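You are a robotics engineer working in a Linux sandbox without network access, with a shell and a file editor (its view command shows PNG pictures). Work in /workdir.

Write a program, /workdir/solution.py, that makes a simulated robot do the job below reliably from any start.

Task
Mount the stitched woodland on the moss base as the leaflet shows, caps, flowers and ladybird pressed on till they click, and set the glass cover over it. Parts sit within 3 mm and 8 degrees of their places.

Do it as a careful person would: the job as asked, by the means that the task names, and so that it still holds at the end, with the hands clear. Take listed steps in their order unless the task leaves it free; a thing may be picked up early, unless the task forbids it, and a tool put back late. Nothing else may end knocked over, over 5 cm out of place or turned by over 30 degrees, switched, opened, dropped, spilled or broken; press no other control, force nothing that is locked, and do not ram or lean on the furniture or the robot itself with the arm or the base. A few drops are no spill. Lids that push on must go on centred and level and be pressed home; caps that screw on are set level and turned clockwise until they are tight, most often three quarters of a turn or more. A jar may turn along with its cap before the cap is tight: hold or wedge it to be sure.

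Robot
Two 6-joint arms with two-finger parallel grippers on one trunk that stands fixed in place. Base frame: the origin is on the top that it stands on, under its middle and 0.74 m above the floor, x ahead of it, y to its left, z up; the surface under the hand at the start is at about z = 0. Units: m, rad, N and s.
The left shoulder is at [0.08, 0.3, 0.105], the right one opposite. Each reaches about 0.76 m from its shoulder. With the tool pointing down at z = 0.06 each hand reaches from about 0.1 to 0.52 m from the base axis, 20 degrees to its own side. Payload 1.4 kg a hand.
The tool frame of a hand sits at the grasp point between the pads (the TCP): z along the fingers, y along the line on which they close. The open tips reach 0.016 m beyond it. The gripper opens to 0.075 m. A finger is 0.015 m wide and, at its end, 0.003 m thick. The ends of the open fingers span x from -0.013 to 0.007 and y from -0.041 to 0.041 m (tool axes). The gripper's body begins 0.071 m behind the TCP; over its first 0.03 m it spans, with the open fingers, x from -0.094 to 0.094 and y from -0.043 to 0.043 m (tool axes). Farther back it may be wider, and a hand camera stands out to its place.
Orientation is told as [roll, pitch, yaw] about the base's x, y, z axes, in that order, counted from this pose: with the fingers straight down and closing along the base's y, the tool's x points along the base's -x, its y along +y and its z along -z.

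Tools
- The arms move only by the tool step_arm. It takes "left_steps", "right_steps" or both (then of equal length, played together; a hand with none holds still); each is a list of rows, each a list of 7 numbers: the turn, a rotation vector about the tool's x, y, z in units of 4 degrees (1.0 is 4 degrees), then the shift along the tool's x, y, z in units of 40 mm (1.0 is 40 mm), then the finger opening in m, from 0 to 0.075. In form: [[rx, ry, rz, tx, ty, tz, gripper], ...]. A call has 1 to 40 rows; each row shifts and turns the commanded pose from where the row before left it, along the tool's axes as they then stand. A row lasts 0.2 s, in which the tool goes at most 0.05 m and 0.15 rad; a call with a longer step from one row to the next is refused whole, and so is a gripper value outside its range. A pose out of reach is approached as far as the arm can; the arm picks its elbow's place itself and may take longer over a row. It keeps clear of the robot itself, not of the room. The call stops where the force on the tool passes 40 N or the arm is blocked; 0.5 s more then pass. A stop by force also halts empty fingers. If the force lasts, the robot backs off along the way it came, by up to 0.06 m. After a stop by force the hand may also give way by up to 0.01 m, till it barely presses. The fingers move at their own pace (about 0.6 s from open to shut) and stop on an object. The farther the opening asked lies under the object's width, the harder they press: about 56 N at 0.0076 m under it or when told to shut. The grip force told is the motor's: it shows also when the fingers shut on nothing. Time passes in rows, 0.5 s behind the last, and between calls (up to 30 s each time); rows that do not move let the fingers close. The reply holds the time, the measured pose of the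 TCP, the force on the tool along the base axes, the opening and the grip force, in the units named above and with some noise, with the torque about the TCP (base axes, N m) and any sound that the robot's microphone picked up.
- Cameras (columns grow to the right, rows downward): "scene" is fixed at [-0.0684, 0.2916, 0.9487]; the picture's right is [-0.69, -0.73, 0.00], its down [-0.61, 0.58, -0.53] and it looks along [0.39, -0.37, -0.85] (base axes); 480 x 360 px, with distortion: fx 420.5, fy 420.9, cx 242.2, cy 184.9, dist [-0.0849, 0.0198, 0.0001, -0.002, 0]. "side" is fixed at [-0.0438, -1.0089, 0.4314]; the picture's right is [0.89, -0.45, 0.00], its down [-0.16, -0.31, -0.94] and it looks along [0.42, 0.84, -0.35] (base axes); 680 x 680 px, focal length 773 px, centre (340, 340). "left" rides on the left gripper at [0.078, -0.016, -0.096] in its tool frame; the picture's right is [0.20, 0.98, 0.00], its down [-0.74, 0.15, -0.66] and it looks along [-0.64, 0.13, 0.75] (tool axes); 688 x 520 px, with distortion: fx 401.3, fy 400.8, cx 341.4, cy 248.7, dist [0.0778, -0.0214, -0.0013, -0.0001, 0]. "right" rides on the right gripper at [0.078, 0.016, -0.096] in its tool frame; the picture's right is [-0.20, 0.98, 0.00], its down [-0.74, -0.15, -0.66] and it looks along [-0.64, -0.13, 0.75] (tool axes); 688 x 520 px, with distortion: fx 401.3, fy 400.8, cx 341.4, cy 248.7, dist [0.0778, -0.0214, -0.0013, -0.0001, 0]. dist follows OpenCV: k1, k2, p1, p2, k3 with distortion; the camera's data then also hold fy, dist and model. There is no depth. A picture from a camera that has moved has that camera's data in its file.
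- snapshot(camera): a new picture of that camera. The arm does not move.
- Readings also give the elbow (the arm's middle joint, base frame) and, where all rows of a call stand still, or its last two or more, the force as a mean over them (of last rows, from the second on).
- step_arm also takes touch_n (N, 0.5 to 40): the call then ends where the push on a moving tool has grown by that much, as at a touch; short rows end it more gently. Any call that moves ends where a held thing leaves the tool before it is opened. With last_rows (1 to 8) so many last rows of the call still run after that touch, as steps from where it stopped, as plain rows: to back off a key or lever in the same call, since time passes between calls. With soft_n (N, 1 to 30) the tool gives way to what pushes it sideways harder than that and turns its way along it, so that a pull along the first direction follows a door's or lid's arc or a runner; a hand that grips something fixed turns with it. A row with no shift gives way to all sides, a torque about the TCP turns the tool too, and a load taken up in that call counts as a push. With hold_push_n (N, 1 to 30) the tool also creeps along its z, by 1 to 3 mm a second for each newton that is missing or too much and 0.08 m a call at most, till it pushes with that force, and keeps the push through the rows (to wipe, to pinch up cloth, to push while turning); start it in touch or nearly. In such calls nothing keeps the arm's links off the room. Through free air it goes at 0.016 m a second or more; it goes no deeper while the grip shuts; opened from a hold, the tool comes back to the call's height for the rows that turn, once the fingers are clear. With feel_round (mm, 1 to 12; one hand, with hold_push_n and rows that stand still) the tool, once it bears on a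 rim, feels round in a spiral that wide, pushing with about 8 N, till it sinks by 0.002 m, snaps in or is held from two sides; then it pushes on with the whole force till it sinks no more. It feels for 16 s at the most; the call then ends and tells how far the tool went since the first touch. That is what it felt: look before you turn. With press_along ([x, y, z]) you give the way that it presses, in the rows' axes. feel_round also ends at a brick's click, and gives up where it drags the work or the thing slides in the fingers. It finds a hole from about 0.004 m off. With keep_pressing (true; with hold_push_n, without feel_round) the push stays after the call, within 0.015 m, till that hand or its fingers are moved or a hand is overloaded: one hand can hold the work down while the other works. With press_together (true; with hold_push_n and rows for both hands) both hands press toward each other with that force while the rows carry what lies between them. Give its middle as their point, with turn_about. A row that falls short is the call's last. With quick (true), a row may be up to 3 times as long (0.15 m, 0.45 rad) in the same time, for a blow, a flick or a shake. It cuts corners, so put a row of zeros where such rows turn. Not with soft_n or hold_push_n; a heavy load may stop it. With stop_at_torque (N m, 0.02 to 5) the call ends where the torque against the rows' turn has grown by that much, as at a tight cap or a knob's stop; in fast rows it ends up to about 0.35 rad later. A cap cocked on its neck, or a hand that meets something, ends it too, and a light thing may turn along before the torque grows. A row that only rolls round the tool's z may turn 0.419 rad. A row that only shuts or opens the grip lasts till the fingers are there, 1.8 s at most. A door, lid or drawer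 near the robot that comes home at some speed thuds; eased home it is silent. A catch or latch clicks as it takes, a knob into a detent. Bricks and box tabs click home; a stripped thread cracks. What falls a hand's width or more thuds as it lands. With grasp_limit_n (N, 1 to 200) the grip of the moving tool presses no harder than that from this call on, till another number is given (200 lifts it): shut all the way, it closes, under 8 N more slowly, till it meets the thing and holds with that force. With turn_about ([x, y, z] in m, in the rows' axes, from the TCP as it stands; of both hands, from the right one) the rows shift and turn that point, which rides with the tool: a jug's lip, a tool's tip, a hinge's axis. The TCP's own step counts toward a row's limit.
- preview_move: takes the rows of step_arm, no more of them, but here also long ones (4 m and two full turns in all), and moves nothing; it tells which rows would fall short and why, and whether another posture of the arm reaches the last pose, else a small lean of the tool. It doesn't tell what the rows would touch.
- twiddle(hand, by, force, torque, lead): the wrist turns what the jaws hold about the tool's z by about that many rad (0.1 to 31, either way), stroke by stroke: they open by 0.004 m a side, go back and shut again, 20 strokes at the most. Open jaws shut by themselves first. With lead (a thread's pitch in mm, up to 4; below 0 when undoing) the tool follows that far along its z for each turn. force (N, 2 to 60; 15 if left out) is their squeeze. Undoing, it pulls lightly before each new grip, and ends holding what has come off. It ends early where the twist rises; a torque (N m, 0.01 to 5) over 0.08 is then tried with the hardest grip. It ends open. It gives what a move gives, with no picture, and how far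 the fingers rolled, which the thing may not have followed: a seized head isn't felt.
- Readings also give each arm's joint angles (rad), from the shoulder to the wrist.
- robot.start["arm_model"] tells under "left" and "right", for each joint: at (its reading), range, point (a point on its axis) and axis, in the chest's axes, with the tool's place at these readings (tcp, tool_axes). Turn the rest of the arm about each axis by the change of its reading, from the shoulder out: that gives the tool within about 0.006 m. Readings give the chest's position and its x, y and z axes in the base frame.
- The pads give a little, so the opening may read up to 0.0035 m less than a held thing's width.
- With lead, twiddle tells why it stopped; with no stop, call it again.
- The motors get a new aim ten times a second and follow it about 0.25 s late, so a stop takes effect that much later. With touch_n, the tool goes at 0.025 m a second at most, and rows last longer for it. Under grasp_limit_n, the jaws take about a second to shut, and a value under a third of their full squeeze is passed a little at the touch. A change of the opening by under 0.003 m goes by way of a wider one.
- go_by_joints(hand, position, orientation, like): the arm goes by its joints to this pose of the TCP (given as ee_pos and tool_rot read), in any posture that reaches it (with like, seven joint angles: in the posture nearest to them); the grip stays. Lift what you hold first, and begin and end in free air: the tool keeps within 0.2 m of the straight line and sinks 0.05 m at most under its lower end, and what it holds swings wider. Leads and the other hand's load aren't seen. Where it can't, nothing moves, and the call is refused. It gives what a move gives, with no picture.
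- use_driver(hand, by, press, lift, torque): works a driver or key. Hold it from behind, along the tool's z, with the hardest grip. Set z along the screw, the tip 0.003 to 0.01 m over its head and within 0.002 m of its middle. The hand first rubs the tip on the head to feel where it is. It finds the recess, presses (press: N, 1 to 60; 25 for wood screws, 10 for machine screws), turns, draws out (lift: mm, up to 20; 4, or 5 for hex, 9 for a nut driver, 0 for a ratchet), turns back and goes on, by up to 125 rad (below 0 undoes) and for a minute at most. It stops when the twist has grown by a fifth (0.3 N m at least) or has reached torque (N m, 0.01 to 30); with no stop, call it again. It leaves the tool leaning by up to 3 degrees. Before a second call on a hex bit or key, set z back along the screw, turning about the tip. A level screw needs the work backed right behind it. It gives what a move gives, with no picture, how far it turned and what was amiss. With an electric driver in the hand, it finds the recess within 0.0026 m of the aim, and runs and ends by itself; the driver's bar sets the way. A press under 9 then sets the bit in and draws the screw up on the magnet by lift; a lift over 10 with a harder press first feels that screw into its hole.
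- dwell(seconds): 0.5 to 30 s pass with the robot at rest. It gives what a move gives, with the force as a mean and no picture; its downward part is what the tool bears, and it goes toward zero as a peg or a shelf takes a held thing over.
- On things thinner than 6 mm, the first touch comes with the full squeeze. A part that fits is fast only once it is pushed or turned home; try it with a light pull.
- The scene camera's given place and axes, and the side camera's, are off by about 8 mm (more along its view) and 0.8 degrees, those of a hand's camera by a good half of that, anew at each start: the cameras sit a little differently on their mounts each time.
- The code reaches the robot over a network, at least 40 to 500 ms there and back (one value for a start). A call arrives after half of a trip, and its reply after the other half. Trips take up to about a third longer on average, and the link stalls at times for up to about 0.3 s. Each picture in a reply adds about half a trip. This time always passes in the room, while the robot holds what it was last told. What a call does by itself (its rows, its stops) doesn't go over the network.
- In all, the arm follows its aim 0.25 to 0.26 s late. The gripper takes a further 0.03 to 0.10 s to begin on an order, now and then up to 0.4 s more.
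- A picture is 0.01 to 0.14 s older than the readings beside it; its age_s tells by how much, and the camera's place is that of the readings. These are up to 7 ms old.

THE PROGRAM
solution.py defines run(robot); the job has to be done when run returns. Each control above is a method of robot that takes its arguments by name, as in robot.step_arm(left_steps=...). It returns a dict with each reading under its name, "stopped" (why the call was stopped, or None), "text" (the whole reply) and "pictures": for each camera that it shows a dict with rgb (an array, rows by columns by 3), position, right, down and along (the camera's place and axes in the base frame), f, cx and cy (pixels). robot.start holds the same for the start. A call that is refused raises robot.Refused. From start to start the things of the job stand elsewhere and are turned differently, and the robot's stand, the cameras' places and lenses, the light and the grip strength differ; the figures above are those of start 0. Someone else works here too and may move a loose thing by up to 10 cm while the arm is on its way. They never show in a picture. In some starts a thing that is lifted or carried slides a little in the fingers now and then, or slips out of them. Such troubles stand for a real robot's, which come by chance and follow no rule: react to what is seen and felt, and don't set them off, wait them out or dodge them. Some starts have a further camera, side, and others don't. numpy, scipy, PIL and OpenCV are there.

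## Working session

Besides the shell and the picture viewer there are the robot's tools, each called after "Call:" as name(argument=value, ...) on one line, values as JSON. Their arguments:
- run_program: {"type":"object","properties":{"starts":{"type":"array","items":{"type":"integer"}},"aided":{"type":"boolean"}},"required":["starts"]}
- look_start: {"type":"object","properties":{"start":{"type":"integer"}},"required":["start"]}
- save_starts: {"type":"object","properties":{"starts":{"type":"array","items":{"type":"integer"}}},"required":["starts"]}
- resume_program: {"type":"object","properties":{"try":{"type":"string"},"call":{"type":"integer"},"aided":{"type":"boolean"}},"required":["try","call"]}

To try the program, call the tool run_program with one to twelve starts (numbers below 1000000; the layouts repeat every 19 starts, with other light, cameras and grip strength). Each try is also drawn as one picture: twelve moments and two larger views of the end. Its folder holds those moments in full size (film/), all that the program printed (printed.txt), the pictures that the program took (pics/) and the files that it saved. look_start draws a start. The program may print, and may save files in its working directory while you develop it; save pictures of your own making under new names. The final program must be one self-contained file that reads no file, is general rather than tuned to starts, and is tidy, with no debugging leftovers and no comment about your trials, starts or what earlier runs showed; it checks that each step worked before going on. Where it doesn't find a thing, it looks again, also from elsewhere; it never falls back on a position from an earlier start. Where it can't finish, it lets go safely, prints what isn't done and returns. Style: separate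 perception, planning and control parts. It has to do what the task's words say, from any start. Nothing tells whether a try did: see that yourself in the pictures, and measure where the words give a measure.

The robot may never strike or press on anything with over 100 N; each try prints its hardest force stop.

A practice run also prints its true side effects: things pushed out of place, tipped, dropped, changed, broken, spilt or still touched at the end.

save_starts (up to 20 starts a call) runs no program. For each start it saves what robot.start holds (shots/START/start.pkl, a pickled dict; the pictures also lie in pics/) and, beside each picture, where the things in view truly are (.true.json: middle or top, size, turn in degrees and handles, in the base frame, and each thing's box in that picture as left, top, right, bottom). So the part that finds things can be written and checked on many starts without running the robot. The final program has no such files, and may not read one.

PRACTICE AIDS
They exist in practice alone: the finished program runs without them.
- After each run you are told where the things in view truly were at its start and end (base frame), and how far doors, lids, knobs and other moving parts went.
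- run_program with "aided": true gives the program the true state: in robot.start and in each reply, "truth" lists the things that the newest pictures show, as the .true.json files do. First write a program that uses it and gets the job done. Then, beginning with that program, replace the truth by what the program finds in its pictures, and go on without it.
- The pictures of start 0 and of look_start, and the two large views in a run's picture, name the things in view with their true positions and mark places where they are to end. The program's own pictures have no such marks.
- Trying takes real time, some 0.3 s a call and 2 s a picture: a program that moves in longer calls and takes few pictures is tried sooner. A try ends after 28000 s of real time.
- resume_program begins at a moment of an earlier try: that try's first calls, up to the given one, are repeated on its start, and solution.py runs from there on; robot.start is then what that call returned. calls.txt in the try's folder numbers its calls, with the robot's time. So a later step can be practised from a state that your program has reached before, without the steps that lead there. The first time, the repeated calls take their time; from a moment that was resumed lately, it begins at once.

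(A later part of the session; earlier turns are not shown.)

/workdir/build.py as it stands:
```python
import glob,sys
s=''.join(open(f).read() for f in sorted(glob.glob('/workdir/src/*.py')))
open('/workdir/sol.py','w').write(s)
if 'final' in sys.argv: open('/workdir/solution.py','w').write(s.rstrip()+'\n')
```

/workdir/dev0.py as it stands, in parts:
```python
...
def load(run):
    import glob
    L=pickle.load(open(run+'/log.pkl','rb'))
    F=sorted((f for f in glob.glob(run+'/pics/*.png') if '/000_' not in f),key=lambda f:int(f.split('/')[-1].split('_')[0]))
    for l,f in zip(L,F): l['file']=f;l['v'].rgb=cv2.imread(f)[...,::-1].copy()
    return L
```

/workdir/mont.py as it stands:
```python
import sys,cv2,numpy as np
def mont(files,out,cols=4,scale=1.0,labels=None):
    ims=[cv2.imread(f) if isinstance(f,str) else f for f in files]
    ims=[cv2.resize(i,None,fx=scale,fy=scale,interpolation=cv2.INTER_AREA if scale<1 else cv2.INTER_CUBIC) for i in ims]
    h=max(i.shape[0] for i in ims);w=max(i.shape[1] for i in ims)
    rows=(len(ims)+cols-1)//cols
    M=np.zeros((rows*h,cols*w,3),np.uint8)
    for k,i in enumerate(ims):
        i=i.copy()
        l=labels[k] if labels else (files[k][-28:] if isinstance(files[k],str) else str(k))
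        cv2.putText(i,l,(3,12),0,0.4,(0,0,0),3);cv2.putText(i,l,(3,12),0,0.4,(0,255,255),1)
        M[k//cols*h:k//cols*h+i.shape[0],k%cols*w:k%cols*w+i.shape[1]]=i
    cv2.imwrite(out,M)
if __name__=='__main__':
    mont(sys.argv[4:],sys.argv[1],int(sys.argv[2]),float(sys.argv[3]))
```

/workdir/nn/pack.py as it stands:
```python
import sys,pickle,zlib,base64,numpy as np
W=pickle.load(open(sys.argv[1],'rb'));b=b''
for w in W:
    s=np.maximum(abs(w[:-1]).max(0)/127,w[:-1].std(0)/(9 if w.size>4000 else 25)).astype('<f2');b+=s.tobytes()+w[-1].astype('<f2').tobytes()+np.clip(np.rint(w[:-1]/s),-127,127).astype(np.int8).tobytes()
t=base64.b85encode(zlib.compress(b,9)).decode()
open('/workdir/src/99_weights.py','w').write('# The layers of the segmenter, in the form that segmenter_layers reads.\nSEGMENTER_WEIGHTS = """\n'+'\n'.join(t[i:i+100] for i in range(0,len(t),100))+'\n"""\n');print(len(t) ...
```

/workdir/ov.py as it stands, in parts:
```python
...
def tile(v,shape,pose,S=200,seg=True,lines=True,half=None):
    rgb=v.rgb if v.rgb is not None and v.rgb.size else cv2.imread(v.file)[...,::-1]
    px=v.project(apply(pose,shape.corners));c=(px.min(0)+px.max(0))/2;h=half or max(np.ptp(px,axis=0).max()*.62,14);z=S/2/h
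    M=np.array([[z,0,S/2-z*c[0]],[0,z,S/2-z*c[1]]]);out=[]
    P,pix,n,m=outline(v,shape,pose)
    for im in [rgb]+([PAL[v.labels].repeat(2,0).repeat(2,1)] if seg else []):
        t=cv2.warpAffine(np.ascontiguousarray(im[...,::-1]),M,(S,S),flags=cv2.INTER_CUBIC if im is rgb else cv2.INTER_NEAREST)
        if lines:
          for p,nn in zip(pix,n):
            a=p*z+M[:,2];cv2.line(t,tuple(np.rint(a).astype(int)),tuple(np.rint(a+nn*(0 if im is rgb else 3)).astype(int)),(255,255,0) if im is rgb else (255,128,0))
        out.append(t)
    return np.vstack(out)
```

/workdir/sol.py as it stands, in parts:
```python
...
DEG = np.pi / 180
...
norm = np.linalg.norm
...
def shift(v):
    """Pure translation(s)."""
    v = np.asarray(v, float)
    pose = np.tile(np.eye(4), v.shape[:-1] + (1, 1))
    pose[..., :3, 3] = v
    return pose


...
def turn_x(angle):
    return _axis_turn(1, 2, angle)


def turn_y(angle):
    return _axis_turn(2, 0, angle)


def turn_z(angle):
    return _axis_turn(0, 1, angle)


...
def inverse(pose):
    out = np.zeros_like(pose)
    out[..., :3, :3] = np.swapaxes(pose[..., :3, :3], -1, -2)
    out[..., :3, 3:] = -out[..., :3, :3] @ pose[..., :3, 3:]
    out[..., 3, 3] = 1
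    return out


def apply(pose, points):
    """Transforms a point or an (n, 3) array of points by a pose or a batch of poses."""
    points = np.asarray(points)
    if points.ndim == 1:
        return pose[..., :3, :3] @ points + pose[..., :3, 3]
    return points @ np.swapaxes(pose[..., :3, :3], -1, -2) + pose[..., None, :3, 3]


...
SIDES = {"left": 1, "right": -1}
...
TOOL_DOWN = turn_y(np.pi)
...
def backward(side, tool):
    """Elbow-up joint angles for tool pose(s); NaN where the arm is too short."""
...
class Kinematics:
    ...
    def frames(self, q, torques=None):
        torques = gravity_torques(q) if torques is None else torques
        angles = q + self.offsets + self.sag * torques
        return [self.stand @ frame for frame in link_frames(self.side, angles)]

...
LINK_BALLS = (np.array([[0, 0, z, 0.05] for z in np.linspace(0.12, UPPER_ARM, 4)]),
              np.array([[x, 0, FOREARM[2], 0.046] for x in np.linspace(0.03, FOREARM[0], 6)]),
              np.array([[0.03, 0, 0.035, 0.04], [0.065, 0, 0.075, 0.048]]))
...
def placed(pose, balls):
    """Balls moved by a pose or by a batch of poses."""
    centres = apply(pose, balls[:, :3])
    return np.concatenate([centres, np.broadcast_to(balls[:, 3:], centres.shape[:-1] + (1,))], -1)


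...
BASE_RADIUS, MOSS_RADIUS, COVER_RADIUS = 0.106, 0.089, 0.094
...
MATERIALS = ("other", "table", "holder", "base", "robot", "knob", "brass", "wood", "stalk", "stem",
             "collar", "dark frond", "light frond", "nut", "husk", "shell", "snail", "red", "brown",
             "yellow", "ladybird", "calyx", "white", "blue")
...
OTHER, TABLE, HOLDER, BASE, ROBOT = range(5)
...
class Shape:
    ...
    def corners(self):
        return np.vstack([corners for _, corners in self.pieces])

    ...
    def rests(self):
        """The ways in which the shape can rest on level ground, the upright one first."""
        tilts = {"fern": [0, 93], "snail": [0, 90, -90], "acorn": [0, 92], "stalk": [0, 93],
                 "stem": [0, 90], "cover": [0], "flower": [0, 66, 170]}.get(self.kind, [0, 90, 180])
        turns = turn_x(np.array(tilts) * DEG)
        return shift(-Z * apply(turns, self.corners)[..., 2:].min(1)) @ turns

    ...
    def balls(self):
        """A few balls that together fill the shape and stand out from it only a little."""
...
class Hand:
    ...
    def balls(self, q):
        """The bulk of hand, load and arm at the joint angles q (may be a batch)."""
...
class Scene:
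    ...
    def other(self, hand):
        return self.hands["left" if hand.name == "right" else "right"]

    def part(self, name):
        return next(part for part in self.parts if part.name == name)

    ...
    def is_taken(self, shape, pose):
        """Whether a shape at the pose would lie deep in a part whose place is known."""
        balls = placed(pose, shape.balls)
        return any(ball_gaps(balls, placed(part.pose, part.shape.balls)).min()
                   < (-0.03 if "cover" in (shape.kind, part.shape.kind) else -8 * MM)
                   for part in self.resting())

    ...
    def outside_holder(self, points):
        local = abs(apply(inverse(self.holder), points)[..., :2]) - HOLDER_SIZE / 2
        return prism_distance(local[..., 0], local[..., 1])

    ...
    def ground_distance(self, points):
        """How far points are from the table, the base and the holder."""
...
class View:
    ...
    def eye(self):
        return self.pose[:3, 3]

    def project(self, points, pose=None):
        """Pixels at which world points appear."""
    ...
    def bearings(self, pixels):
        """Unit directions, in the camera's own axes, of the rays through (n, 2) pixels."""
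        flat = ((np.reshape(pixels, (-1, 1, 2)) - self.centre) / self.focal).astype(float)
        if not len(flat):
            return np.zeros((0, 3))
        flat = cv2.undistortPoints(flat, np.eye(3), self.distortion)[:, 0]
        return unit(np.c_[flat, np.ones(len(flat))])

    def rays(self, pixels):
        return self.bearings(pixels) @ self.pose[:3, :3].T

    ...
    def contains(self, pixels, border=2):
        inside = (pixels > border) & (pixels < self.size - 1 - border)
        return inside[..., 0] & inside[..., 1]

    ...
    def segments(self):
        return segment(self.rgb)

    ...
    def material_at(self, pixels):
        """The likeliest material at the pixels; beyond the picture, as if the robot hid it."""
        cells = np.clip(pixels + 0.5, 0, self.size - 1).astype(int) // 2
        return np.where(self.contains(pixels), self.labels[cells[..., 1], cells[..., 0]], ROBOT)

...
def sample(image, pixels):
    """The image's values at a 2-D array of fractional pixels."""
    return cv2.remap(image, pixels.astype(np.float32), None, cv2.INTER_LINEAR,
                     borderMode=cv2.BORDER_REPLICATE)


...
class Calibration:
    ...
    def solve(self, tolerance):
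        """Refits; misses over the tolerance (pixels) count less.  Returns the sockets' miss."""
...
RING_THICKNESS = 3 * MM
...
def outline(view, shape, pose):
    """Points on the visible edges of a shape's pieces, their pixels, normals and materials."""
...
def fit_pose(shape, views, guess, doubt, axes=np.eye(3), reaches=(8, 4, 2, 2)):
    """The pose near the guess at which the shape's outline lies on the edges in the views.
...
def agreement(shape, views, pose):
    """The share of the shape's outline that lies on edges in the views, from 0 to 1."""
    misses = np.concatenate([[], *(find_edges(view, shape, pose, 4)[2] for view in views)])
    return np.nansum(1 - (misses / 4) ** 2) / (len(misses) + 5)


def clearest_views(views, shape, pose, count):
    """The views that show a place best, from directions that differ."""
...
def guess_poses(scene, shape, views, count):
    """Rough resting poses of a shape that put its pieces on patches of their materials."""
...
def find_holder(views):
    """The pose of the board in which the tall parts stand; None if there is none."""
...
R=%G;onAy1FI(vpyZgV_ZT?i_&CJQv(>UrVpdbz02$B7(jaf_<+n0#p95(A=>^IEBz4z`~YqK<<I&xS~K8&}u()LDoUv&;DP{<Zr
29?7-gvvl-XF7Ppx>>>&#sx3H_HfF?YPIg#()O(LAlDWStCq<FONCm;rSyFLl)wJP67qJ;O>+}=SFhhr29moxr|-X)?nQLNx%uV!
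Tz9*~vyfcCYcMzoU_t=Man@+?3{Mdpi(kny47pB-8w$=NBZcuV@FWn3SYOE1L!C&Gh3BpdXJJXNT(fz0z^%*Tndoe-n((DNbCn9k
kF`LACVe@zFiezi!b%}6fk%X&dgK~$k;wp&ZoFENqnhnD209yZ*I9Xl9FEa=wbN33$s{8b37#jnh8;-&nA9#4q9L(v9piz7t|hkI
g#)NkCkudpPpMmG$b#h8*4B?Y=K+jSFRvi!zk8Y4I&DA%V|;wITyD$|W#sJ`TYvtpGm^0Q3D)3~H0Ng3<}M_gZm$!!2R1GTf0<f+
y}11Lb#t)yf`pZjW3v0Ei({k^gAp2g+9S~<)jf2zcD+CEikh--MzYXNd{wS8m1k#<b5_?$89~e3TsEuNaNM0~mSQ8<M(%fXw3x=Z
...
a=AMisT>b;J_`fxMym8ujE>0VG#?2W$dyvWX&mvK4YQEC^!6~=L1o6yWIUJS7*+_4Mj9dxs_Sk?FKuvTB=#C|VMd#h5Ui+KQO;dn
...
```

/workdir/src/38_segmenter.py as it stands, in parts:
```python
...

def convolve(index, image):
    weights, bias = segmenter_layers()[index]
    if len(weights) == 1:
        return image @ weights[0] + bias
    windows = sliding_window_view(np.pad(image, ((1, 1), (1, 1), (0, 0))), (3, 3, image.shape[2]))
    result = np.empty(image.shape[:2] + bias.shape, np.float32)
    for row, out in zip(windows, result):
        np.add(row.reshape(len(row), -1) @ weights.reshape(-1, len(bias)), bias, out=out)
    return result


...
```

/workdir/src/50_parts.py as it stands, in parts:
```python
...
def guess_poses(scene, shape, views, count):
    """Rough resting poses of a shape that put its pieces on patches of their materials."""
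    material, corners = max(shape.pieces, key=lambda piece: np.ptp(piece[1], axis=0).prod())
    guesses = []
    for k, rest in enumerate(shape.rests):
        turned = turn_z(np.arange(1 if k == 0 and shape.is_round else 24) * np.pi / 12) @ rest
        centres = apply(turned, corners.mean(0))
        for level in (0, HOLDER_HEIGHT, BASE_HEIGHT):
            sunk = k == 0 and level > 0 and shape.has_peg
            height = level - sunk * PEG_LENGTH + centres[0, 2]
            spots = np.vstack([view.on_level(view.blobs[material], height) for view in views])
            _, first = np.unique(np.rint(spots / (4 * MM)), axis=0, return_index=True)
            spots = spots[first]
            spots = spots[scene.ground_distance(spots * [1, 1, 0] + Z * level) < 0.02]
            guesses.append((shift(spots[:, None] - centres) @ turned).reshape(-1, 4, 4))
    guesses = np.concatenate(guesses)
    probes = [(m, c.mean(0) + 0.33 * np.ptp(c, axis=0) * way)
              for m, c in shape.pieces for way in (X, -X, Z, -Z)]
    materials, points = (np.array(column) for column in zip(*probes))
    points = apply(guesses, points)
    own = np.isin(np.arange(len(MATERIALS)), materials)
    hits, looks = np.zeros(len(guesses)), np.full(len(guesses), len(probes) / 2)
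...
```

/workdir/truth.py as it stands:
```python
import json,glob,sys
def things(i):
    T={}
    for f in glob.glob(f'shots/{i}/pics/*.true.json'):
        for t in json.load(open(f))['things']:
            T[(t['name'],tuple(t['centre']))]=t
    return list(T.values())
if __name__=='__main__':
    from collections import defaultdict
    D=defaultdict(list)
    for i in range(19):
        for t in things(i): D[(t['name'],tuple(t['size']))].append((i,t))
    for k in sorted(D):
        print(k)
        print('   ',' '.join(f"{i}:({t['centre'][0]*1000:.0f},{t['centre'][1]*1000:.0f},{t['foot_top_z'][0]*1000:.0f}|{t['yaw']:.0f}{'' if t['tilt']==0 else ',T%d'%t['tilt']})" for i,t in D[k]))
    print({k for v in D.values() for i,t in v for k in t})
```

```bash
cd /workdir; python3 - <<'E'
import truth
for t in truth.things(7): print({k:v for k,v in t.items() if k in('name','centre','size','yaw','tilt')})
E
cat > nn/edge.py <<'E'
"""classical edge fit, for labelling"""
import sys;sys.path.insert(0,'/workdir')
from ov import *
import sol
def feat(v):
    if getattr(v,'F',None) is None:
        rgb=v.rgb if v.rgb is not None and v.rgb.size else cv2.imread(v.file)[...,::-1]
        v.F=cv2.GaussianBlur(np.log(rgb.astype(np.float32)+120)@np.float32([[.6,4,0],[.6,-4,4],[.6,0,-4]]),(0,0),.7)
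    return v.F
def profile(v,shape,pose,reach):
    P,px,n,m=outline(v,shape,pose);k=v.contains(px,reach+1)&(v.material_at(px+3*n)!=ROBOT)&(v.material_at(px-2*n)!=ROBOT);P,px,n,m=P[k],px[k],n[k],m[k]
    st=np.arange(-round(reach*2)-1,round(reach*2)+2)/2
    if not len(P): return P,n,st[1:-1],np.zeros((0,len(st)-2))
    f=sample(feat(v),px[:,None]+n[:,None]*st[:,None]);g=norm(f[:,2:]-f[:,:-2],axis=-1)
    if shape.kind=='cover': g=np.where((m==6)[:,None],np.maximum((f[:,2:]-f[:,:-2])@[.7,0,-.7],0),g*.5)
    return P,n,st[1:-1],g
def grad_edges(v,shape,pose,reach):
    P,n,st,g=profile(v,shape,pose,reach)
    if not len(P): return P,n,np.zeros(0)
    pk=np.zeros_like(g);pk[:,1:-1]=g[:,1:-1]*(g[:,1:-1]>=g[:,2:])*(g[:,1:-1]>=g[:,:-2]);k=np.clip((pk*np.exp(-(st/reach)**2)).argmax(1),1,len(st)-2);i=np.arange(len(k));a,b,c=g[i,k-1],g[i,k],g[i,k+1]
    return P,n,np.where(pk[i,k]>.03,st[k]+.25*(a-c)/np.minimum(a-2*b+c,-1e-6),np.nan)
def gfit(*a,**k):
    old=sol.find_edges;sol.find_edges=grad_edges
    try: return sol.fit_pose(*a,**k)
    finally: sol.find_edges=old
def gscore(shape,V,pose):
    g=np.concatenate([profile(v,shape,pose,.5)[3].max(1) for v in V]);return np.minimum(g,.2).sum()/(len(g)+10)/.2
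def view_shift(v,shape,pose,prior=.8):
    d=np.zeros(2);c=v.centre
    for reach in (3.5,2.5):
        v.centre=c+d;P,n,m=grad_edges(v,shape,pose,reach);v.centre=c;k=~np.isnan(m);A=np.c_[n[k],np.ones(k.sum())];m=m[k];x=np.zeros(3)
        for s in (2,1,.6):
            w=A.T/(1+((m-A@x)/s)**2)*.5;x=np.linalg.solve(w@A+np.diag([prior**-2,prior**-2,10]),w@m-np.r_[d,0]/prior**2)
        d=d+x[:2]
    return d
def truth_name(t):
    h=t['size'][2]*1000;n=t['name']
    return n
E
cat > nn/poses2.py <<'E'
import sys;sys.path.insert(0,'/workdir/nn')
from edge import *
import truth
CC=pickle.load(open('CC.pkl','rb'));OUT=pickle.load(open('nn/poses2.pkl','rb')) if os.path.exists('nn/poses2.pkl') else {}
for run,C in CC.items():
    n=int(run.split('start')[1])
    if sys.argv[1:] and str(n) not in sys.argv: continue
    b=C.truth;W=C.base@inverse(shift([*b['centre'][:2],.034])@turn_z((b['yaw']-.4)*DEG));T=truth.things(n);sy=[t for t in T if t['name']=='tall toadstool stalk'][0]['centre'][1]
    V=[v for v in C.views if v.opening<.004]
    for v in V: v.rgb=cv2.imread(v.file)[...,::-1].copy();v.size=np.array([688,520]);v.segments
    S=Scene();S.base=C.base;S.holder=find_holder(V);I=[];L=[];R={}
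    T=[t for t in T if t['name'] not in('moss base','flower head')]
    for p in sorted(S.parts,key=lambda p:p.shape.kind in('flower','ladybird')):
        sh=p.shape;dims=np.sort(np.ptp(sh.corners,axis=0));c=[t for t in T if sh.kind in t['name'] and abs(max(t['size'])-dims[2])<.004];G=[]
        if c:
            t=c[0];T.remove(t);mid=(sh.corners.min(0)+sh.corners.max(0))/2
            Rs=[turn_z((t['yaw']+a)*DEG) for a in ((0,180) if sh.kind=='snail' else (0,))] if t['tilt']<20 else [turn_z(a*np.pi/9)@r for r in sh.rests[1:] for a in range(18)]
            G=[W@shift(t['centre']-apply(r,mid))@r for r in Rs]
            if len(G)<3: G=[shift([dx,dy,0])@g for g in G for dx,dy in((0,0),(.004,.004),(-.004,.004),(.004,-.004),(-.004,-.004))]
        else:
            G=[g for g in guess_poses(S,sh,V,60) if -.05<g[0,3]<.72 and -.85<g[1,3]-sy<.18 and not S.is_taken(sh,g)][:10]
        c=[]
        for g in G:
            some=clearest_views(V,sh,g,7)
            if len(some)<2: continue
            pose=gfit(sh,some,g,np.array([8,8,3,4,4,20]),reaches=(5,3,2));c.append((gscore(sh,some,pose)+.5*agreement(sh,some,pose),pose,g))
        if not c: print(n,p.name,'none');I.append(np.zeros((180,90,3),np.uint8));L.append('');continue
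        s,pose,g=max(c,key=lambda x:x[0]);some=clearest_views(V,sh,pose,12);p.pose=gfit(sh,some,pose,np.array([8,8,3,4,4,20]),reaches=(2,1.5,1));R[p.name]=p.pose
        I.append(np.vstack([tile(v,sh,p.pose,90,False) for v in some[:2]]));L.append('%d %.2f'%(n,s))
    OUT[run]=dict(poses=R,holder=S.holder,W=W,sy=sy,I=I,L=L);pickle.dump(OUT,open('nn/poses2.pkl','wb'))
    for v in V: v.rgb=v.F=None
E
python3 - <<'E'
import re
s=open('/workdir/ov.py').read()
s=s.replace("cv2.line(t,tuple(np.rint(a).astype(int)),tuple(np.rint(a+nn*(0 if im is rgb else 3)).astype(int)),(255,255,0) if im is rgb else (255,128,0))","cv2.line(t,tuple(np.rint(a).astype(int)),tuple(np.rint(a).astype(int)),(255,255,0) if im is rgb else (255,0,0))")
open('/workdir/ov.py','w').write(s)
E
time python3 nn/poses2.py 0 7 5 4; cat > t11.py <<'E'
from ov import *
O=pickle.load(open('nn/poses2.pkl','rb'));O=[o for r,o in O.items() if r.split('start')[1] in sys.argv]
mont(sum([o['I'] for o in O],[]),'v/a.png',17,1,sum([o['L'] for o in O],[]))
E
python3 t11.py 0 7 5 4
```

```text
{'name': 'moss base', 'centre': [0.301, -0.058, 0.017], 'size': [0.212, 0.212, 0.034], 'yaw': -84.0, 'tilt': 0}
{'name': 'stitched snail', 'centre': [0.188, 0.332, 0.007], 'size': [0.04, 0.014, 0.036], 'yaw': 111.0, 'tilt': 90}
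{'name': 'stitched acorn', 'centre': [0.093, 0.031, 0.021], 'size': [0.02, 0.02, 0.042], 'yaw': 144.0, 'tilt': 0}
{'name': 'stitched acorn', 'centre': [0.145, 0.345, 0.01], 'size': [0.02, 0.02, 0.042], 'yaw': -126.0, 'tilt': 90}
{'name': 'tall fern', 'centre': [0.569, 0.261, 0.005], 'size': [0.033, 0.012, 0.099], 'yaw': -14.0, 'tilt': 93}
{'name': 'short fern', 'centre': [0.191, 0.248, 0.005], 'size': [0.033, 0.012, 0.081], 'yaw': -36.0, 'tilt': 93}
{'name': 'short toadstool stalk', 'centre': [0.234, 0.43, 0.023], 'size': [0.017, 0.017, 0.045], 'yaw': -50.0, 'tilt': 0}
{'name': 'medium toadstool stalk', 'centre': [0.263, 0.093, 0.033], 'size': [0.017, 0.017, 0.065], 'yaw': -47.0, 'tilt': 0}
{'name': 'tall toadstool stalk', 'centre': [0.421, 0.29, 0.05], 'size': [0.017, 0.017, 0.087], 'yaw': -90.0, 'tilt': 0}
{'name': 'short flower stem', 'centre': [0.153, 0.374, 0.027], 'size': [0.014, 0.014, 0.053], 'yaw': 55.0, 'tilt': 0}
{'name': 'tall flower stem', 'centre': [0.421, 0.22, 0.046], 'size': [0.014, 0.014, 0.079], 'yaw': -90.0, 'tilt': 0}
{'name': 'glass cover', 'centre': [0.263, -0.444, 0.091], 'size': [0.19, 0.19, 0.181], 'yaw': 88.0, 'tilt': 0}
{'name': 'toadstool cap', 'centre': [0.159, -0.218, 0.009], 'size': [0.034, 0.034, 0.018], 'yaw': 176.0, 'tilt': 0}
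{'name': 'toadstool cap', 'centre': [0.447, -0.254, 0.01], 'size': [0.042, 0.042, 0.02], 'yaw': -91.0, 'tilt': 0}
{'name': 'toadstool cap', 'centre': [0.078, -0.15, 0.014], 'size': [0.052, 0.052, 0.027], 'yaw': 97.0, 'tilt': 0}
{'name': 'flower head', 'centre': [0.14, 0.267, 0.009], 'size': [0.03, 0.03, 0.017], 'yaw': 106.0, 'tilt': 0}
4 white flower none
4 blue flower none
0 white flower none
0 blue flower none
7 white flower none
7 blue flower none
real	0m57.660s
user	0m55.668s
sys	0m1.192s
```

View /workdir/v/a.png

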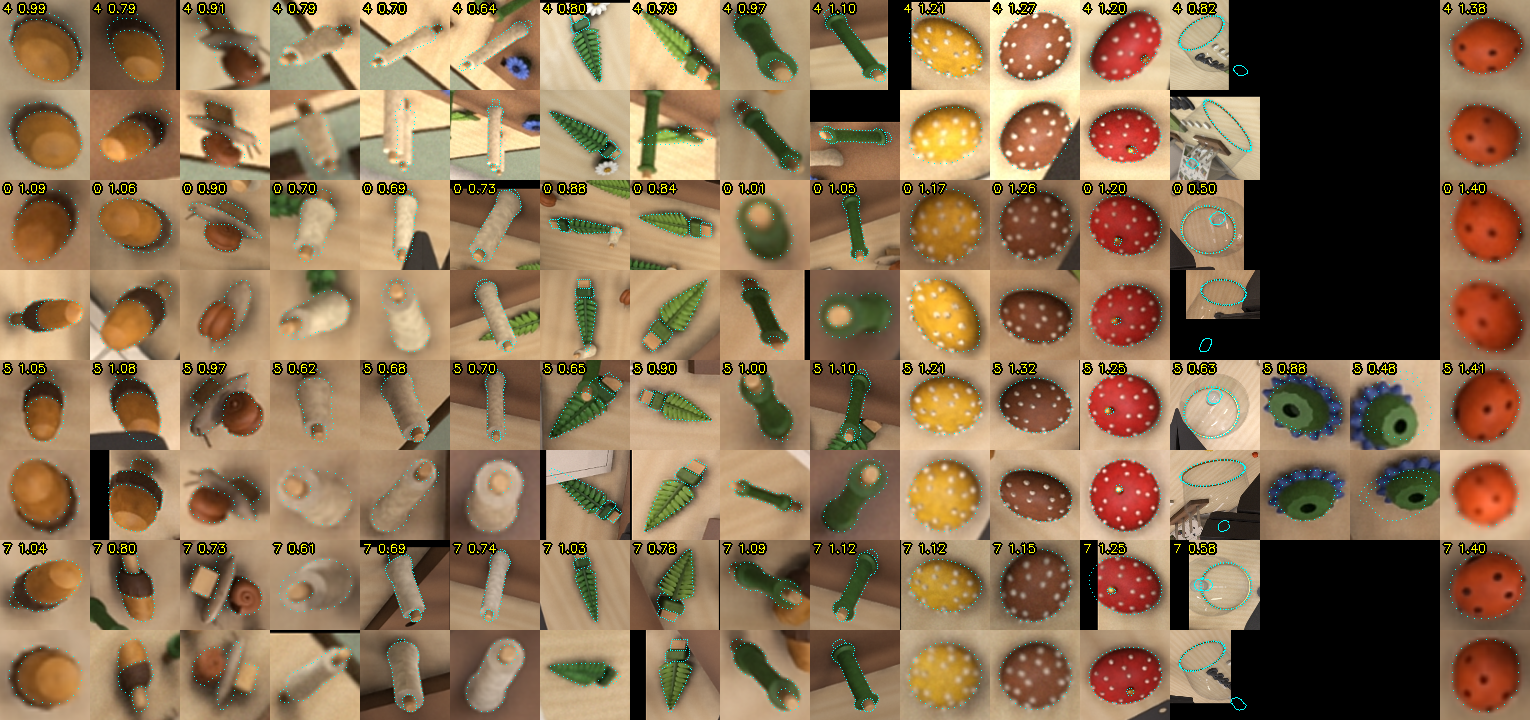

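```bash
cd /workdir; python3 - <<'E'
s=open('src/50_parts.py').read()
s=s.replace("""    material, corners = max(shape.pieces, key=lambda piece: np.ptp(piece[1], axis=0).prod())
""","""    material = [m for m, _ in shape.pieces if MATERIALS[m] not in ("wood", "brass")][-1]
    corners = np.vstack([corners for m, corners in shape.pieces if m == material])
""")
s=s.replace("""            spots = spots[first]
""","""            spots = spots[first][norm(spots[first], axis=1) < 0.85]
""")
open('src/50_parts.py','w').write(s)
E
python3 nn/pack.py nn/w1.pkl; python3 build.py; time python3 nn/poses2.py; python3 - <<'E'
import sys;sys.path.insert(0,'/workdir')
from ov import *
O=list(pickle.load(open('nn/poses2.pkl','rb')).values())
mont([i[90:] for o in O for i in o['I']],'v/a.png',17,1,sum([o['L'] for o in O],[]))
E
```

```text
87053
17 white flower none
2 white flower none
4 white flower none
0 white flower none
1 white flower none
11 white flower none
12 white flower none
13 white flower none
14 white flower none
18 outer acorn none
18 white flower none
3 white flower none
5 white flower none
6 white flower none
7 white flower none
real	3m50.989s
user	3m39.543s
sys	0m3.784s
```

View /workdir/v/a.png

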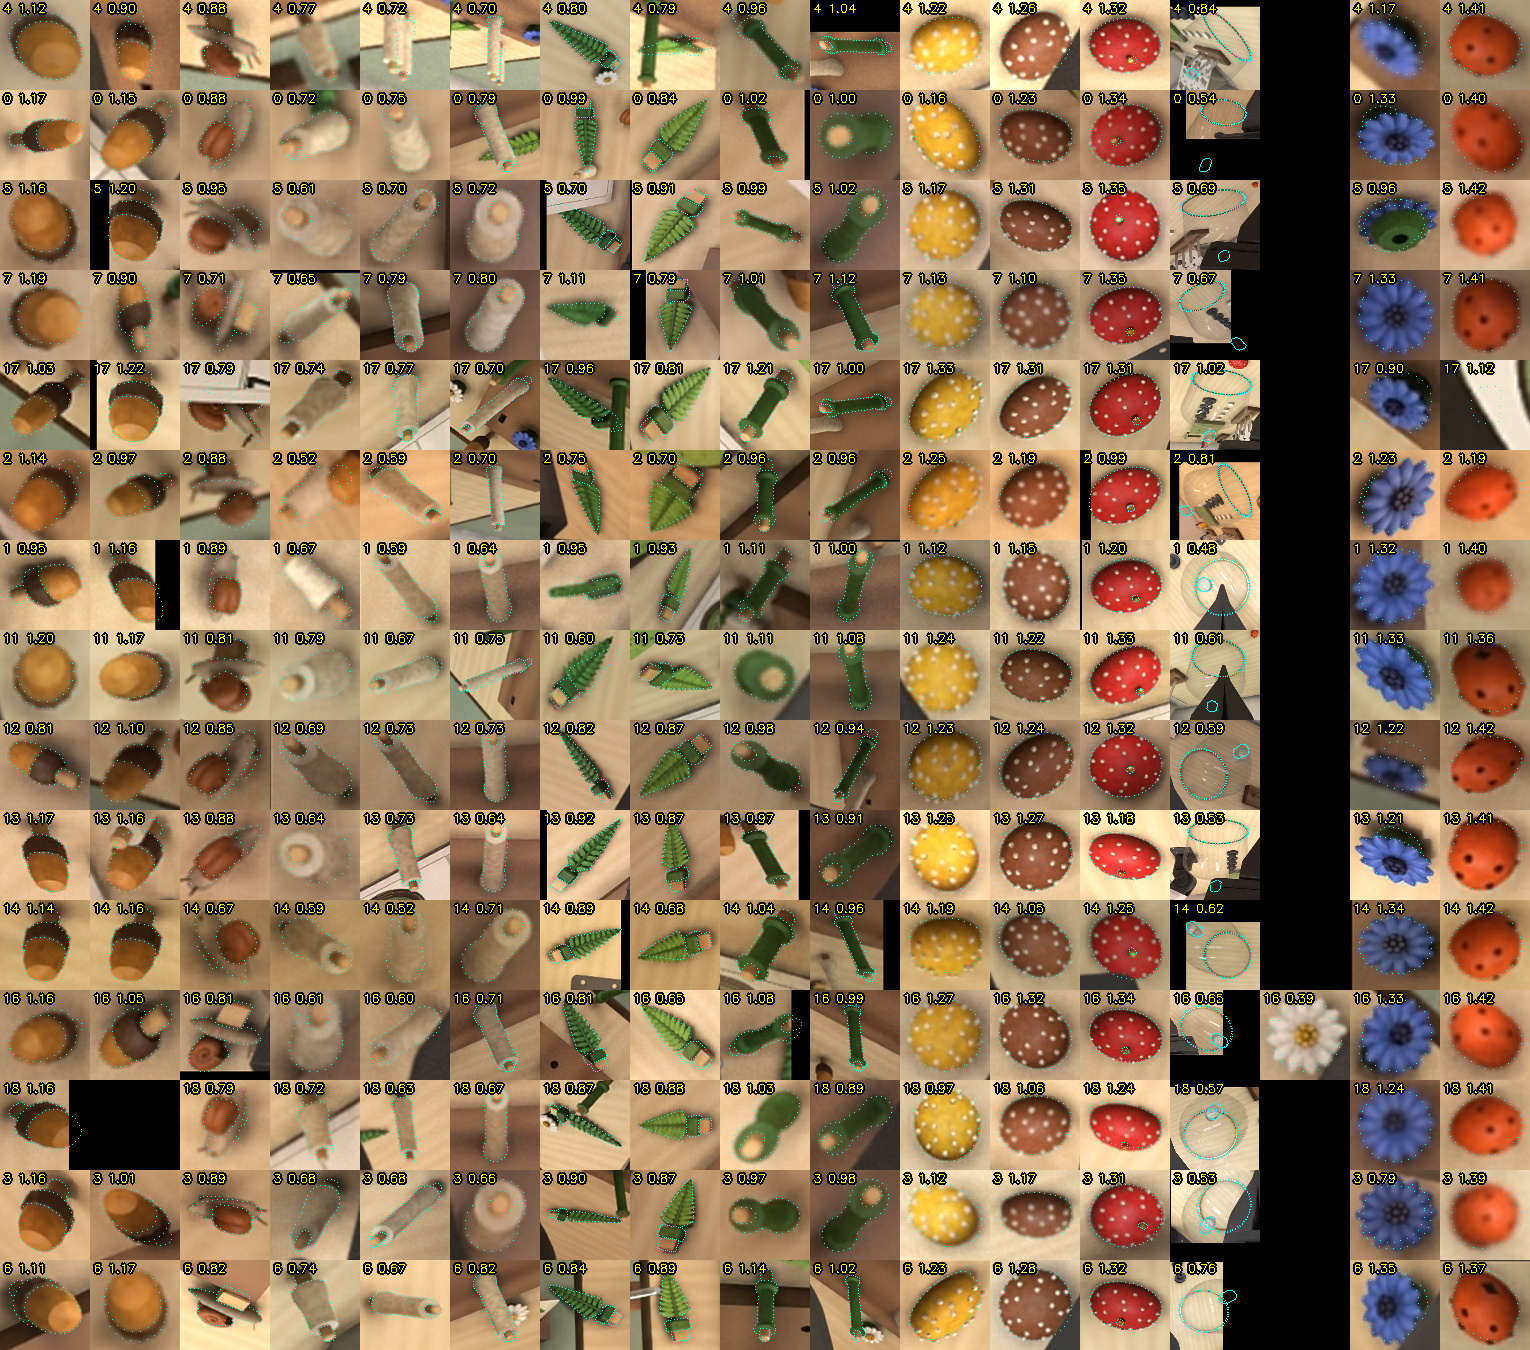

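```bash
cd /workdir; cat > nn/poses2b.py <<'E'
import sys;sys.path.insert(0,'/workdir/nn')
from edge import *
import truth
CC=pickle.load(open('CC.pkl','rb'));OUT=pickle.load(open('nn/poses2.pkl','rb'));I=[];L=[]
for run,C in CC.items():
    n=int(run.split('start')[1]);o=OUT[run];W,sy=o['W'],o['sy'];T=truth.things(n)
    V=[v for v in C.views if v.opening<.004]
    for v in V: v.rgb=cv2.imread(v.file)[...,::-1].copy();v.size=np.array([688,520]);v.segments
    for h in SIDES:
        t=np.median(np.concatenate([v.rgb[::2,::2][(v.labels==1)&(v.rgb[::2,::2,0]>v.rgb[::2,::2,1])][::50] for v in V if v.hand==h]),0)
        for v in V:
            if v.hand==h:
                f=cv2.blur(v.rgb,(3,3))[::2,::2]/t;m=cv2.morphologyEx(((f[...,2]>1.2*f[...,0])&(f[...,0]>.75)).astype(np.uint8),cv2.MORPH_CLOSE,np.ones((5,5)));_,lb,st,_=cv2.connectedComponentsWithStats(m);v.segments[0][0][st[lb,4]<600]=22
    S=Scene();S.base=C.base;S.holder=o['holder'];P=o['poses']
    todo=['white flower']+(['outer acorn'] if 'outer acorn' not in P or norm((P['outer acorn']-P['inner acorn'])[:3,3])<.015 else [])
    if n==17: P.pop('ladybird',0)
    for k in todo: P.pop(k,0)
    for k in P: S.part(k).pose=P[k]
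    for k in todo:
        sh=S.part(k).shape;c=[]
        G=[g for g in guess_poses(S,sh,V,60) if -.05<g[0,3]<.72 and -.85<g[1,3]-sy<.18 and not S.is_taken(sh,g)][:6]
        G+=[shift([*apply(g,sh.middle)[:2],.018*(S.outside_holder(g[:3,3])<0)]) for g in G[:2]]
        for g in G:
            some=clearest_views(V,sh,g,7);pose=gfit(sh,some,g,np.array([8,8,3,4,4,20]),reaches=(5,3,2));c.append((gscore(sh,some,pose)+agreement(sh,some,pose),pose))
        if not c: print(n,k);continue
        s,pose=max(c,key=lambda x:x[0]);some=clearest_views(V,sh,pose,12);P[k]=gfit(sh,some,pose,np.array([8,8,3,4,4,20]),reaches=(2,1.5,1))
        I.append(np.vstack([tile(v,sh,P[k],90,False) for v in some[:3]]));L.append('%d %.2f %d'%(n,s,np.arccos(P[k][2,2])/DEG))
    for v in V: v.rgb=v.F=None
pickle.dump(OUT,open('nn/poses2.pkl','wb'));mont(I,'v/a.png',17,1,L)
E
python3 nn/poses2b.py; tail -1 tmp/train1.log
```

```text
12 white flower
18 white flower
18 outer acorn
6500 1189 0.3865
```

View /workdir/v/a.png

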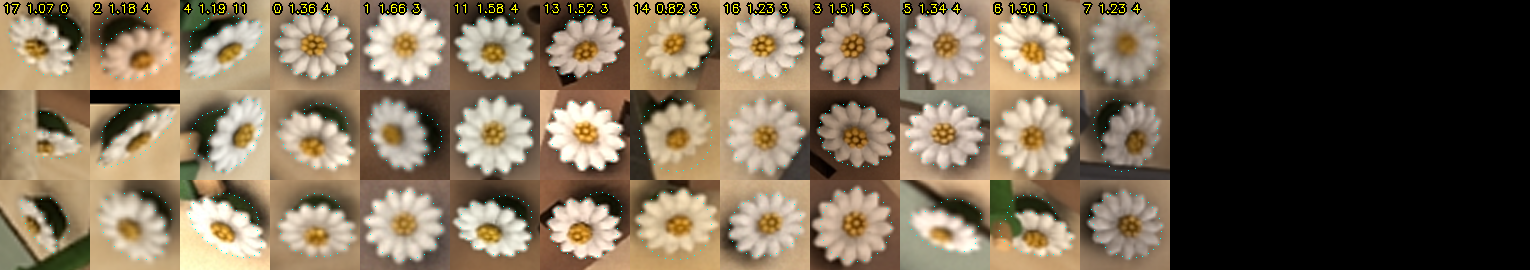

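```bash
cd /workdir; python3 - <<'E'
s=open('src/38_segmenter.py').read()
s=s.replace('''def convolve(''','''def colour_balance(pictures):
    """Gains that give the wooden table, which fills most of the pictures, a standard colour."""
    pixels = np.vstack([rgb[::8, ::8].reshape(-1, 3) for rgb in pictures]) + 1.0
    hues, hue = np.log(pixels[:, :2] / pixels[:, 1:]), (0.16, 0.28)
    for reach in (0.15, 0.07, 0.04, 0.04):
        wooden = (norm(hues - hue, axis=1) < reach) & (pixels[:, 0] > 110)
        hue = np.median(hues[wooden], 0)
    return np.float32((180, 153, 117) / np.median(pixels[wooden], 0))


def convolve(''')
open('src/38_segmenter.py','w').write(s)
E
python3 build.py
cat > nn/label.py <<'E'
import sys;sys.path.insert(0,'/workdir/nn')
from edge import *
BG,DARK,IGN=24,25,255
def hull(v,P,k=1):
    m=np.zeros((520,688),np.uint8);loc=(P-v.eye)@v.pose[:3,:3];z=loc[:,2]
    if (z<.02).any():
        a,b=loc[z>=.02],loc[z<.02]
        if not len(a): return m>0
        t=(a[:,None,2:]-.02)/(a[:,None,2:]-b[None,:,2:]);loc=np.vstack([a,(a[:,None]+(b[None]-a[:,None])*t).reshape(-1,3)])
    h=cv2.convexHull((loc[:,:2]/loc[:,2:]).astype(np.float32))[:,0];h=np.concatenate([np.linspace(a,b,8) for a,b in zip(h,np.roll(h,-1,0))])
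    px=v.project(np.c_[h,np.ones(len(h))],np.eye(4));cv2.fillPoly(m,[np.rint(px).astype(np.int32)],1);return m>0
def er(m,k): return cv2.erode(m.astype(np.uint8),cv2.getStructuringElement(2,(2*k+1,)*2))>0
def di(m,k): return cv2.dilate(m.astype(np.uint8),cv2.getStructuringElement(2,(2*k+1,)*2))>0
def box(x,y,z): return np.array(list(itertools.product(x,y,z)),float)
def cyl(c,r,z): return np.array([[c[0]+r*np.cos(a),c[1]+r*np.sin(a),h] for a in np.arange(32)*np.pi/16 for h in z])
def inside(px):
    h=cv2.convexHull(px.astype(np.float32))[:,0];lo=np.maximum(np.floor(h.min(0)),0).astype(int);hi=np.minimum(np.ceil(h.max(0))+1,[688,520]).astype(int)
    if (hi<=lo).any(): return np.zeros((0,2),int)
    g=np.stack(np.meshgrid(np.arange(lo[0],hi[0]),np.arange(lo[1],hi[1])),-1).reshape(-1,2);n=(np.roll(h,-1,0)-h)[:,::-1]*[1,-1]
    return g[(g@n.T<=(n*h).sum(1)).all(1)]
def ball_depth(v,balls,grow=.006):
    D=np.full((520,688),9,np.float32);d=norm(balls[:,:3]-v.eye,axis=1);z=(balls[:,:3]-v.eye)@v.pose[:3,2];px=v.project(balls[:,:3])
    for k in np.argsort(-(d-balls[:,3])):
        if z[k]>.35*d[k]: cv2.circle(D,tuple(np.rint(px[k]).astype(int)),int(400*(balls[k,3]+grow)*d[k]/z[k]**2),float(d[k]-balls[k,3]),-1)
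    return D
def paint_parts(v,S,items):
    L=np.zeros((520,688),np.uint8);D=np.full((520,688),9,np.float32)
    for sh,pose in sorted(items,key=lambda i:-norm(apply(i[1],i[0].middle)-v.eye)+0*(i[0].kind=='cover')):
        if not v.contains(v.project(apply(pose,sh.corners)),-30).any(): continue
        d=view_shift(v,sh,pose);eh=apply(inverse(pose),v.eye)[2];l=np.zeros_like(L);dd=np.full_like(D,9)
        if sh.kind=='cover':
            P=apply(pose,turn_z(np.arange(1500)*np.pi/750)[:,:3,0]*COVER_RADIUS+Z*RING_THICKNESS/2);px=v.project(P)+d;z=norm(P-v.eye,axis=1);big=np.zeros((1560,2064),np.uint8)
            for p,zz in zip(px[v.contains(px,-5)],z[v.contains(px,-5)]): cv2.circle(big,tuple(np.rint((3*p+1)*16).astype(int)),int(48*420*RING_THICKNESS/2/zz),int(min(zz*250,255)),-1,shift=4)
            m=big[1::3,1::3];l[m>0]=6;dd[m>0]=m[m>0]/250
        for m,c in sorted(sh.pieces,key=lambda p:-max(p[1][:,2].min()-eh,eh-p[1][:,2].max())):
            P=apply(pose,c)
            if m==7 and pose[2,2]>.9 and c[:,2].min()==0:
                g=S.ground_distance(pose[:3,3])
                if g<-.0105: continue
                P=apply(pose,np.maximum(c,[-1,-1,-g if g<-.004 else 0]))
            px=v.project(P)+d
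            if m==0 or not v.contains(px,-400).all(): continue
            g=inside(px)
            if not len(g): continue
            z=norm(P-v.eye,axis=1);A=np.linalg.lstsq(np.c_[px,np.ones(len(px))],z,rcond=None)[0]
            l[g[:,1],g[:,0]]=m;dd[g[:,1],g[:,0]]=np.clip(g@A[:2]+A[2],z.min(),z.max())
        yx=np.argwhere(l>0)
        if not len(yx): continue
        r=v.rays(yx[:,::-1]);back=np.arange(.004+(.6*np.ptp(sh.corners[:,0]) if sh.kind!='cover' else .004),.1,.008);Q=v.eye+r[:,None]*(dd[l>0][:,None]-back)[...,None]
        hid=((S.ground_distance(Q)<-.0005)&(Q[...,2]>0)).any(1);l[tuple(yx[hid].T)]=IGN
        k=(l>0)&(dd<D);L[k]=l[k];D[k]=dd[k]
    return L,D
_B={}
def ground(v,S,sy,prior,W=np.eye(4)):
    key=tuple(v.focal)+tuple(v.centre)
    if key not in _B: _B.clear();_B[key]=v.bearings(np.stack(np.meshgrid(np.arange(688.),np.arange(520.)),-1)).reshape(520,688,3).astype(np.float32)
    pose=inverse(W)@v.pose;r=_B[key]@pose[:3,:3].T;p=pose[:3,3]+r*(-pose[2,3]/np.minimum(r[...,2:],-1e-3));x,y=p[...,0],p[...,1]-sy
    f=cv2.GaussianBlur(v.rgb,(0,0),.8).astype(np.float32)+4;rg,gb=np.log(f[...,0]/f[...,1]),np.log(f[...,1]/f[...,2])
    c=S.base[:3,3];base=hull(v,cyl(c,.106,[0,.014]))|hull(v,cyl(c,.089,[0,.034]));hold=hull(v,apply(S.holder,box([-.113,.113],[-.135,.135],[0,.018])))&~base
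    wood=(abs(rg-.2)<.11)&(abs(gb-.3)<.15)&(f[...,0]>55);open_=(x>-.07)&(x<.72)&(y<.17)&(y>-.8)&~di(base|hold,4)
    return dict(x=x,y=y,f=f,rg=rg,gb=gb,base=base,hold=hold,wood=wood,open=open_)
E
cat > nn/lab2.py <<'E'
import sys;sys.path.insert(0,'/workdir/nn')
from label import *
import lib0
CC=pickle.load(open('CC.pkl','rb'));O=pickle.load(open('nn/poses2.pkl','rb'));R=np.memmap('nn/real1.u8',np.uint8,'r').reshape(-1,520,688,4);k=0;out=open('nn/real2.u8','wb');show=[];cnt=0
fixed=np.array([[.06,s*.3,z,.045] for s in(1,-1) for z in(.03,.07,.11,.15)]+[[-.32*max(z-.06,0),0,z,.042] for z in np.arange(.02,.5,.03)])
for run,C in CC.items():
    n=int(run.split('start')[1]);o=O[run];V=[v for v in C.views if v.opening<.004];rep={l['file']:l['r'] for l in lib0.load(run)}
    if run in('runs/006_start0','runs/006_start1'): V+=[l['v'] for l in pickle.load(open('runs/011_start%d/log.pkl'%n,'rb'))[:30 if n==0 else 39]]
    if len(o['poses'])<17: k+=len(V);continue
    S=Scene();S.base=C.base;S.holder=o['W']@shift([.337,o['sy']-.035,0]);items=[(S.part(a).shape,p) for a,p in o['poses'].items()]
    for h in SIDES:
        U=[v for v in V if v.hand==h];bal=colour_balance([R[k+i,...,:3] for i,v in enumerate(U) if hasattr(v,'file')]);print(n,h,(np.array([180,153,117])/bal).round(),end=' ');oh=S.other(S.hands[h]);oh.kinematics=C.arms[oh.name]
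        for v in U:
            old=np.array(R[k,...,3]);v.rgb=np.clip(R[k,...,:3]*bal+.5,0,255).astype(np.uint8);k+=1;v.size=np.array([688,520]);v.segments=(np.where(old[None,::2,::2]==4,4,0).astype(np.uint8),None)
            r=rep.get(getattr(v,'file',''));q=np.array([.7*oh.side,-.3,1.35,1.3,0,0])
            if r: a,b,c=r[oh.name+'_tool_rot'];q=backward(oh.side,shift(r[oh.name+'_ee_pos'])@turn_z(c)@turn_y(b)@turn_x(a)@TOOL_DOWN)
            RD=ball_depth(v,np.vstack([oh.balls(q),fixed,placed(C.arms[h].frames(v.q)[0],LINK_BALLS[0])]))
            g=ground(v,S,o['sy'],old,o['W']);P,D=paint_parts(v,S,items);L=old.copy();f=g['f'];loose=(old==IGN)|(old==BG);L[old==IGN]=BG
            zone=di((old==0)|(old==DARK),3);cov=o['poses']['cover'];glass=hull(v,apply(cov,S.part('cover').shape.corners))
            L[loose&g['open']&(er(g['wood'],1)&(~zone|(old==IGN))|(glass|(old==IGN))&(RD>8)&(f[...,0]>70)&(g['x']<.47)&(g['x']>.11))]=1
            L[loose&er(g['hold'],3)&(g['rg']>.22)]=2;L[loose&er(g['base'],3)&(RD>8)&~di(old==4,3)]=3
            dark=(f.max(-1)<75)&(abs(g['rg']-.08)<.14)&(abs(g['gb']-.06)<.14)
            L[er(dark,1)&(RD<9)&(old!=4)]=4;L[(RD<9)&(L==0)]=BG
            m=(P>0)&(old!=4);L[m]=P[m];L[m&(di(old==4,2)&(f.max(-1)<70))]=4;L[di(m,2)&(RD<cv2.erode(D,np.ones((5,5))))&(L!=4)]=IGN
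            out.write(np.dstack([v.rgb,L]).tobytes());cnt+=1
            if cnt%45==7: show+=[v.rgb[...,::-1],PAL[L][...,::-1]]
            v.rgb=v.F=None
    print()
print(cnt);mont(show[:24],'v/a.png',6,.42)
E
time python3 nn/lab2.py; tail -1 tmp/train1.log
```

```text
2 left [223. 172. 118.] 2 right [194. 166. 122.] 
4 left [207. 187. 151.] 4 right [248. 212. 163.] 
0 left [209. 174. 132.] 0 right [178. 141. 105.] 
1 left [227. 198. 154.] 1 right [167. 148. 118.] 
11 left [202. 184. 144.] 11 right [207. 180. 135.] 
13 left [233. 197. 154.] 13 right [205. 168. 126.] 
14 left [202. 168. 115.] 14 right [187. 164. 124.] 
16 left [203. 173. 135.] 16 right [210. 180. 141.] 
3 left [207. 166. 123.] 3 right [221. 198. 162.] 
5 left [207. 177. 143.] 5 right [219. 188. 154.] 
6 left [230. 193. 144.] 6 right [210. 189. 149.] 
7 left [182. 155. 123.] 7 right [189. 165. 131.] 
545
7000 1279 0.3874
real	1m23.766s
user	1m21.016s
sys	0m1.611s
```

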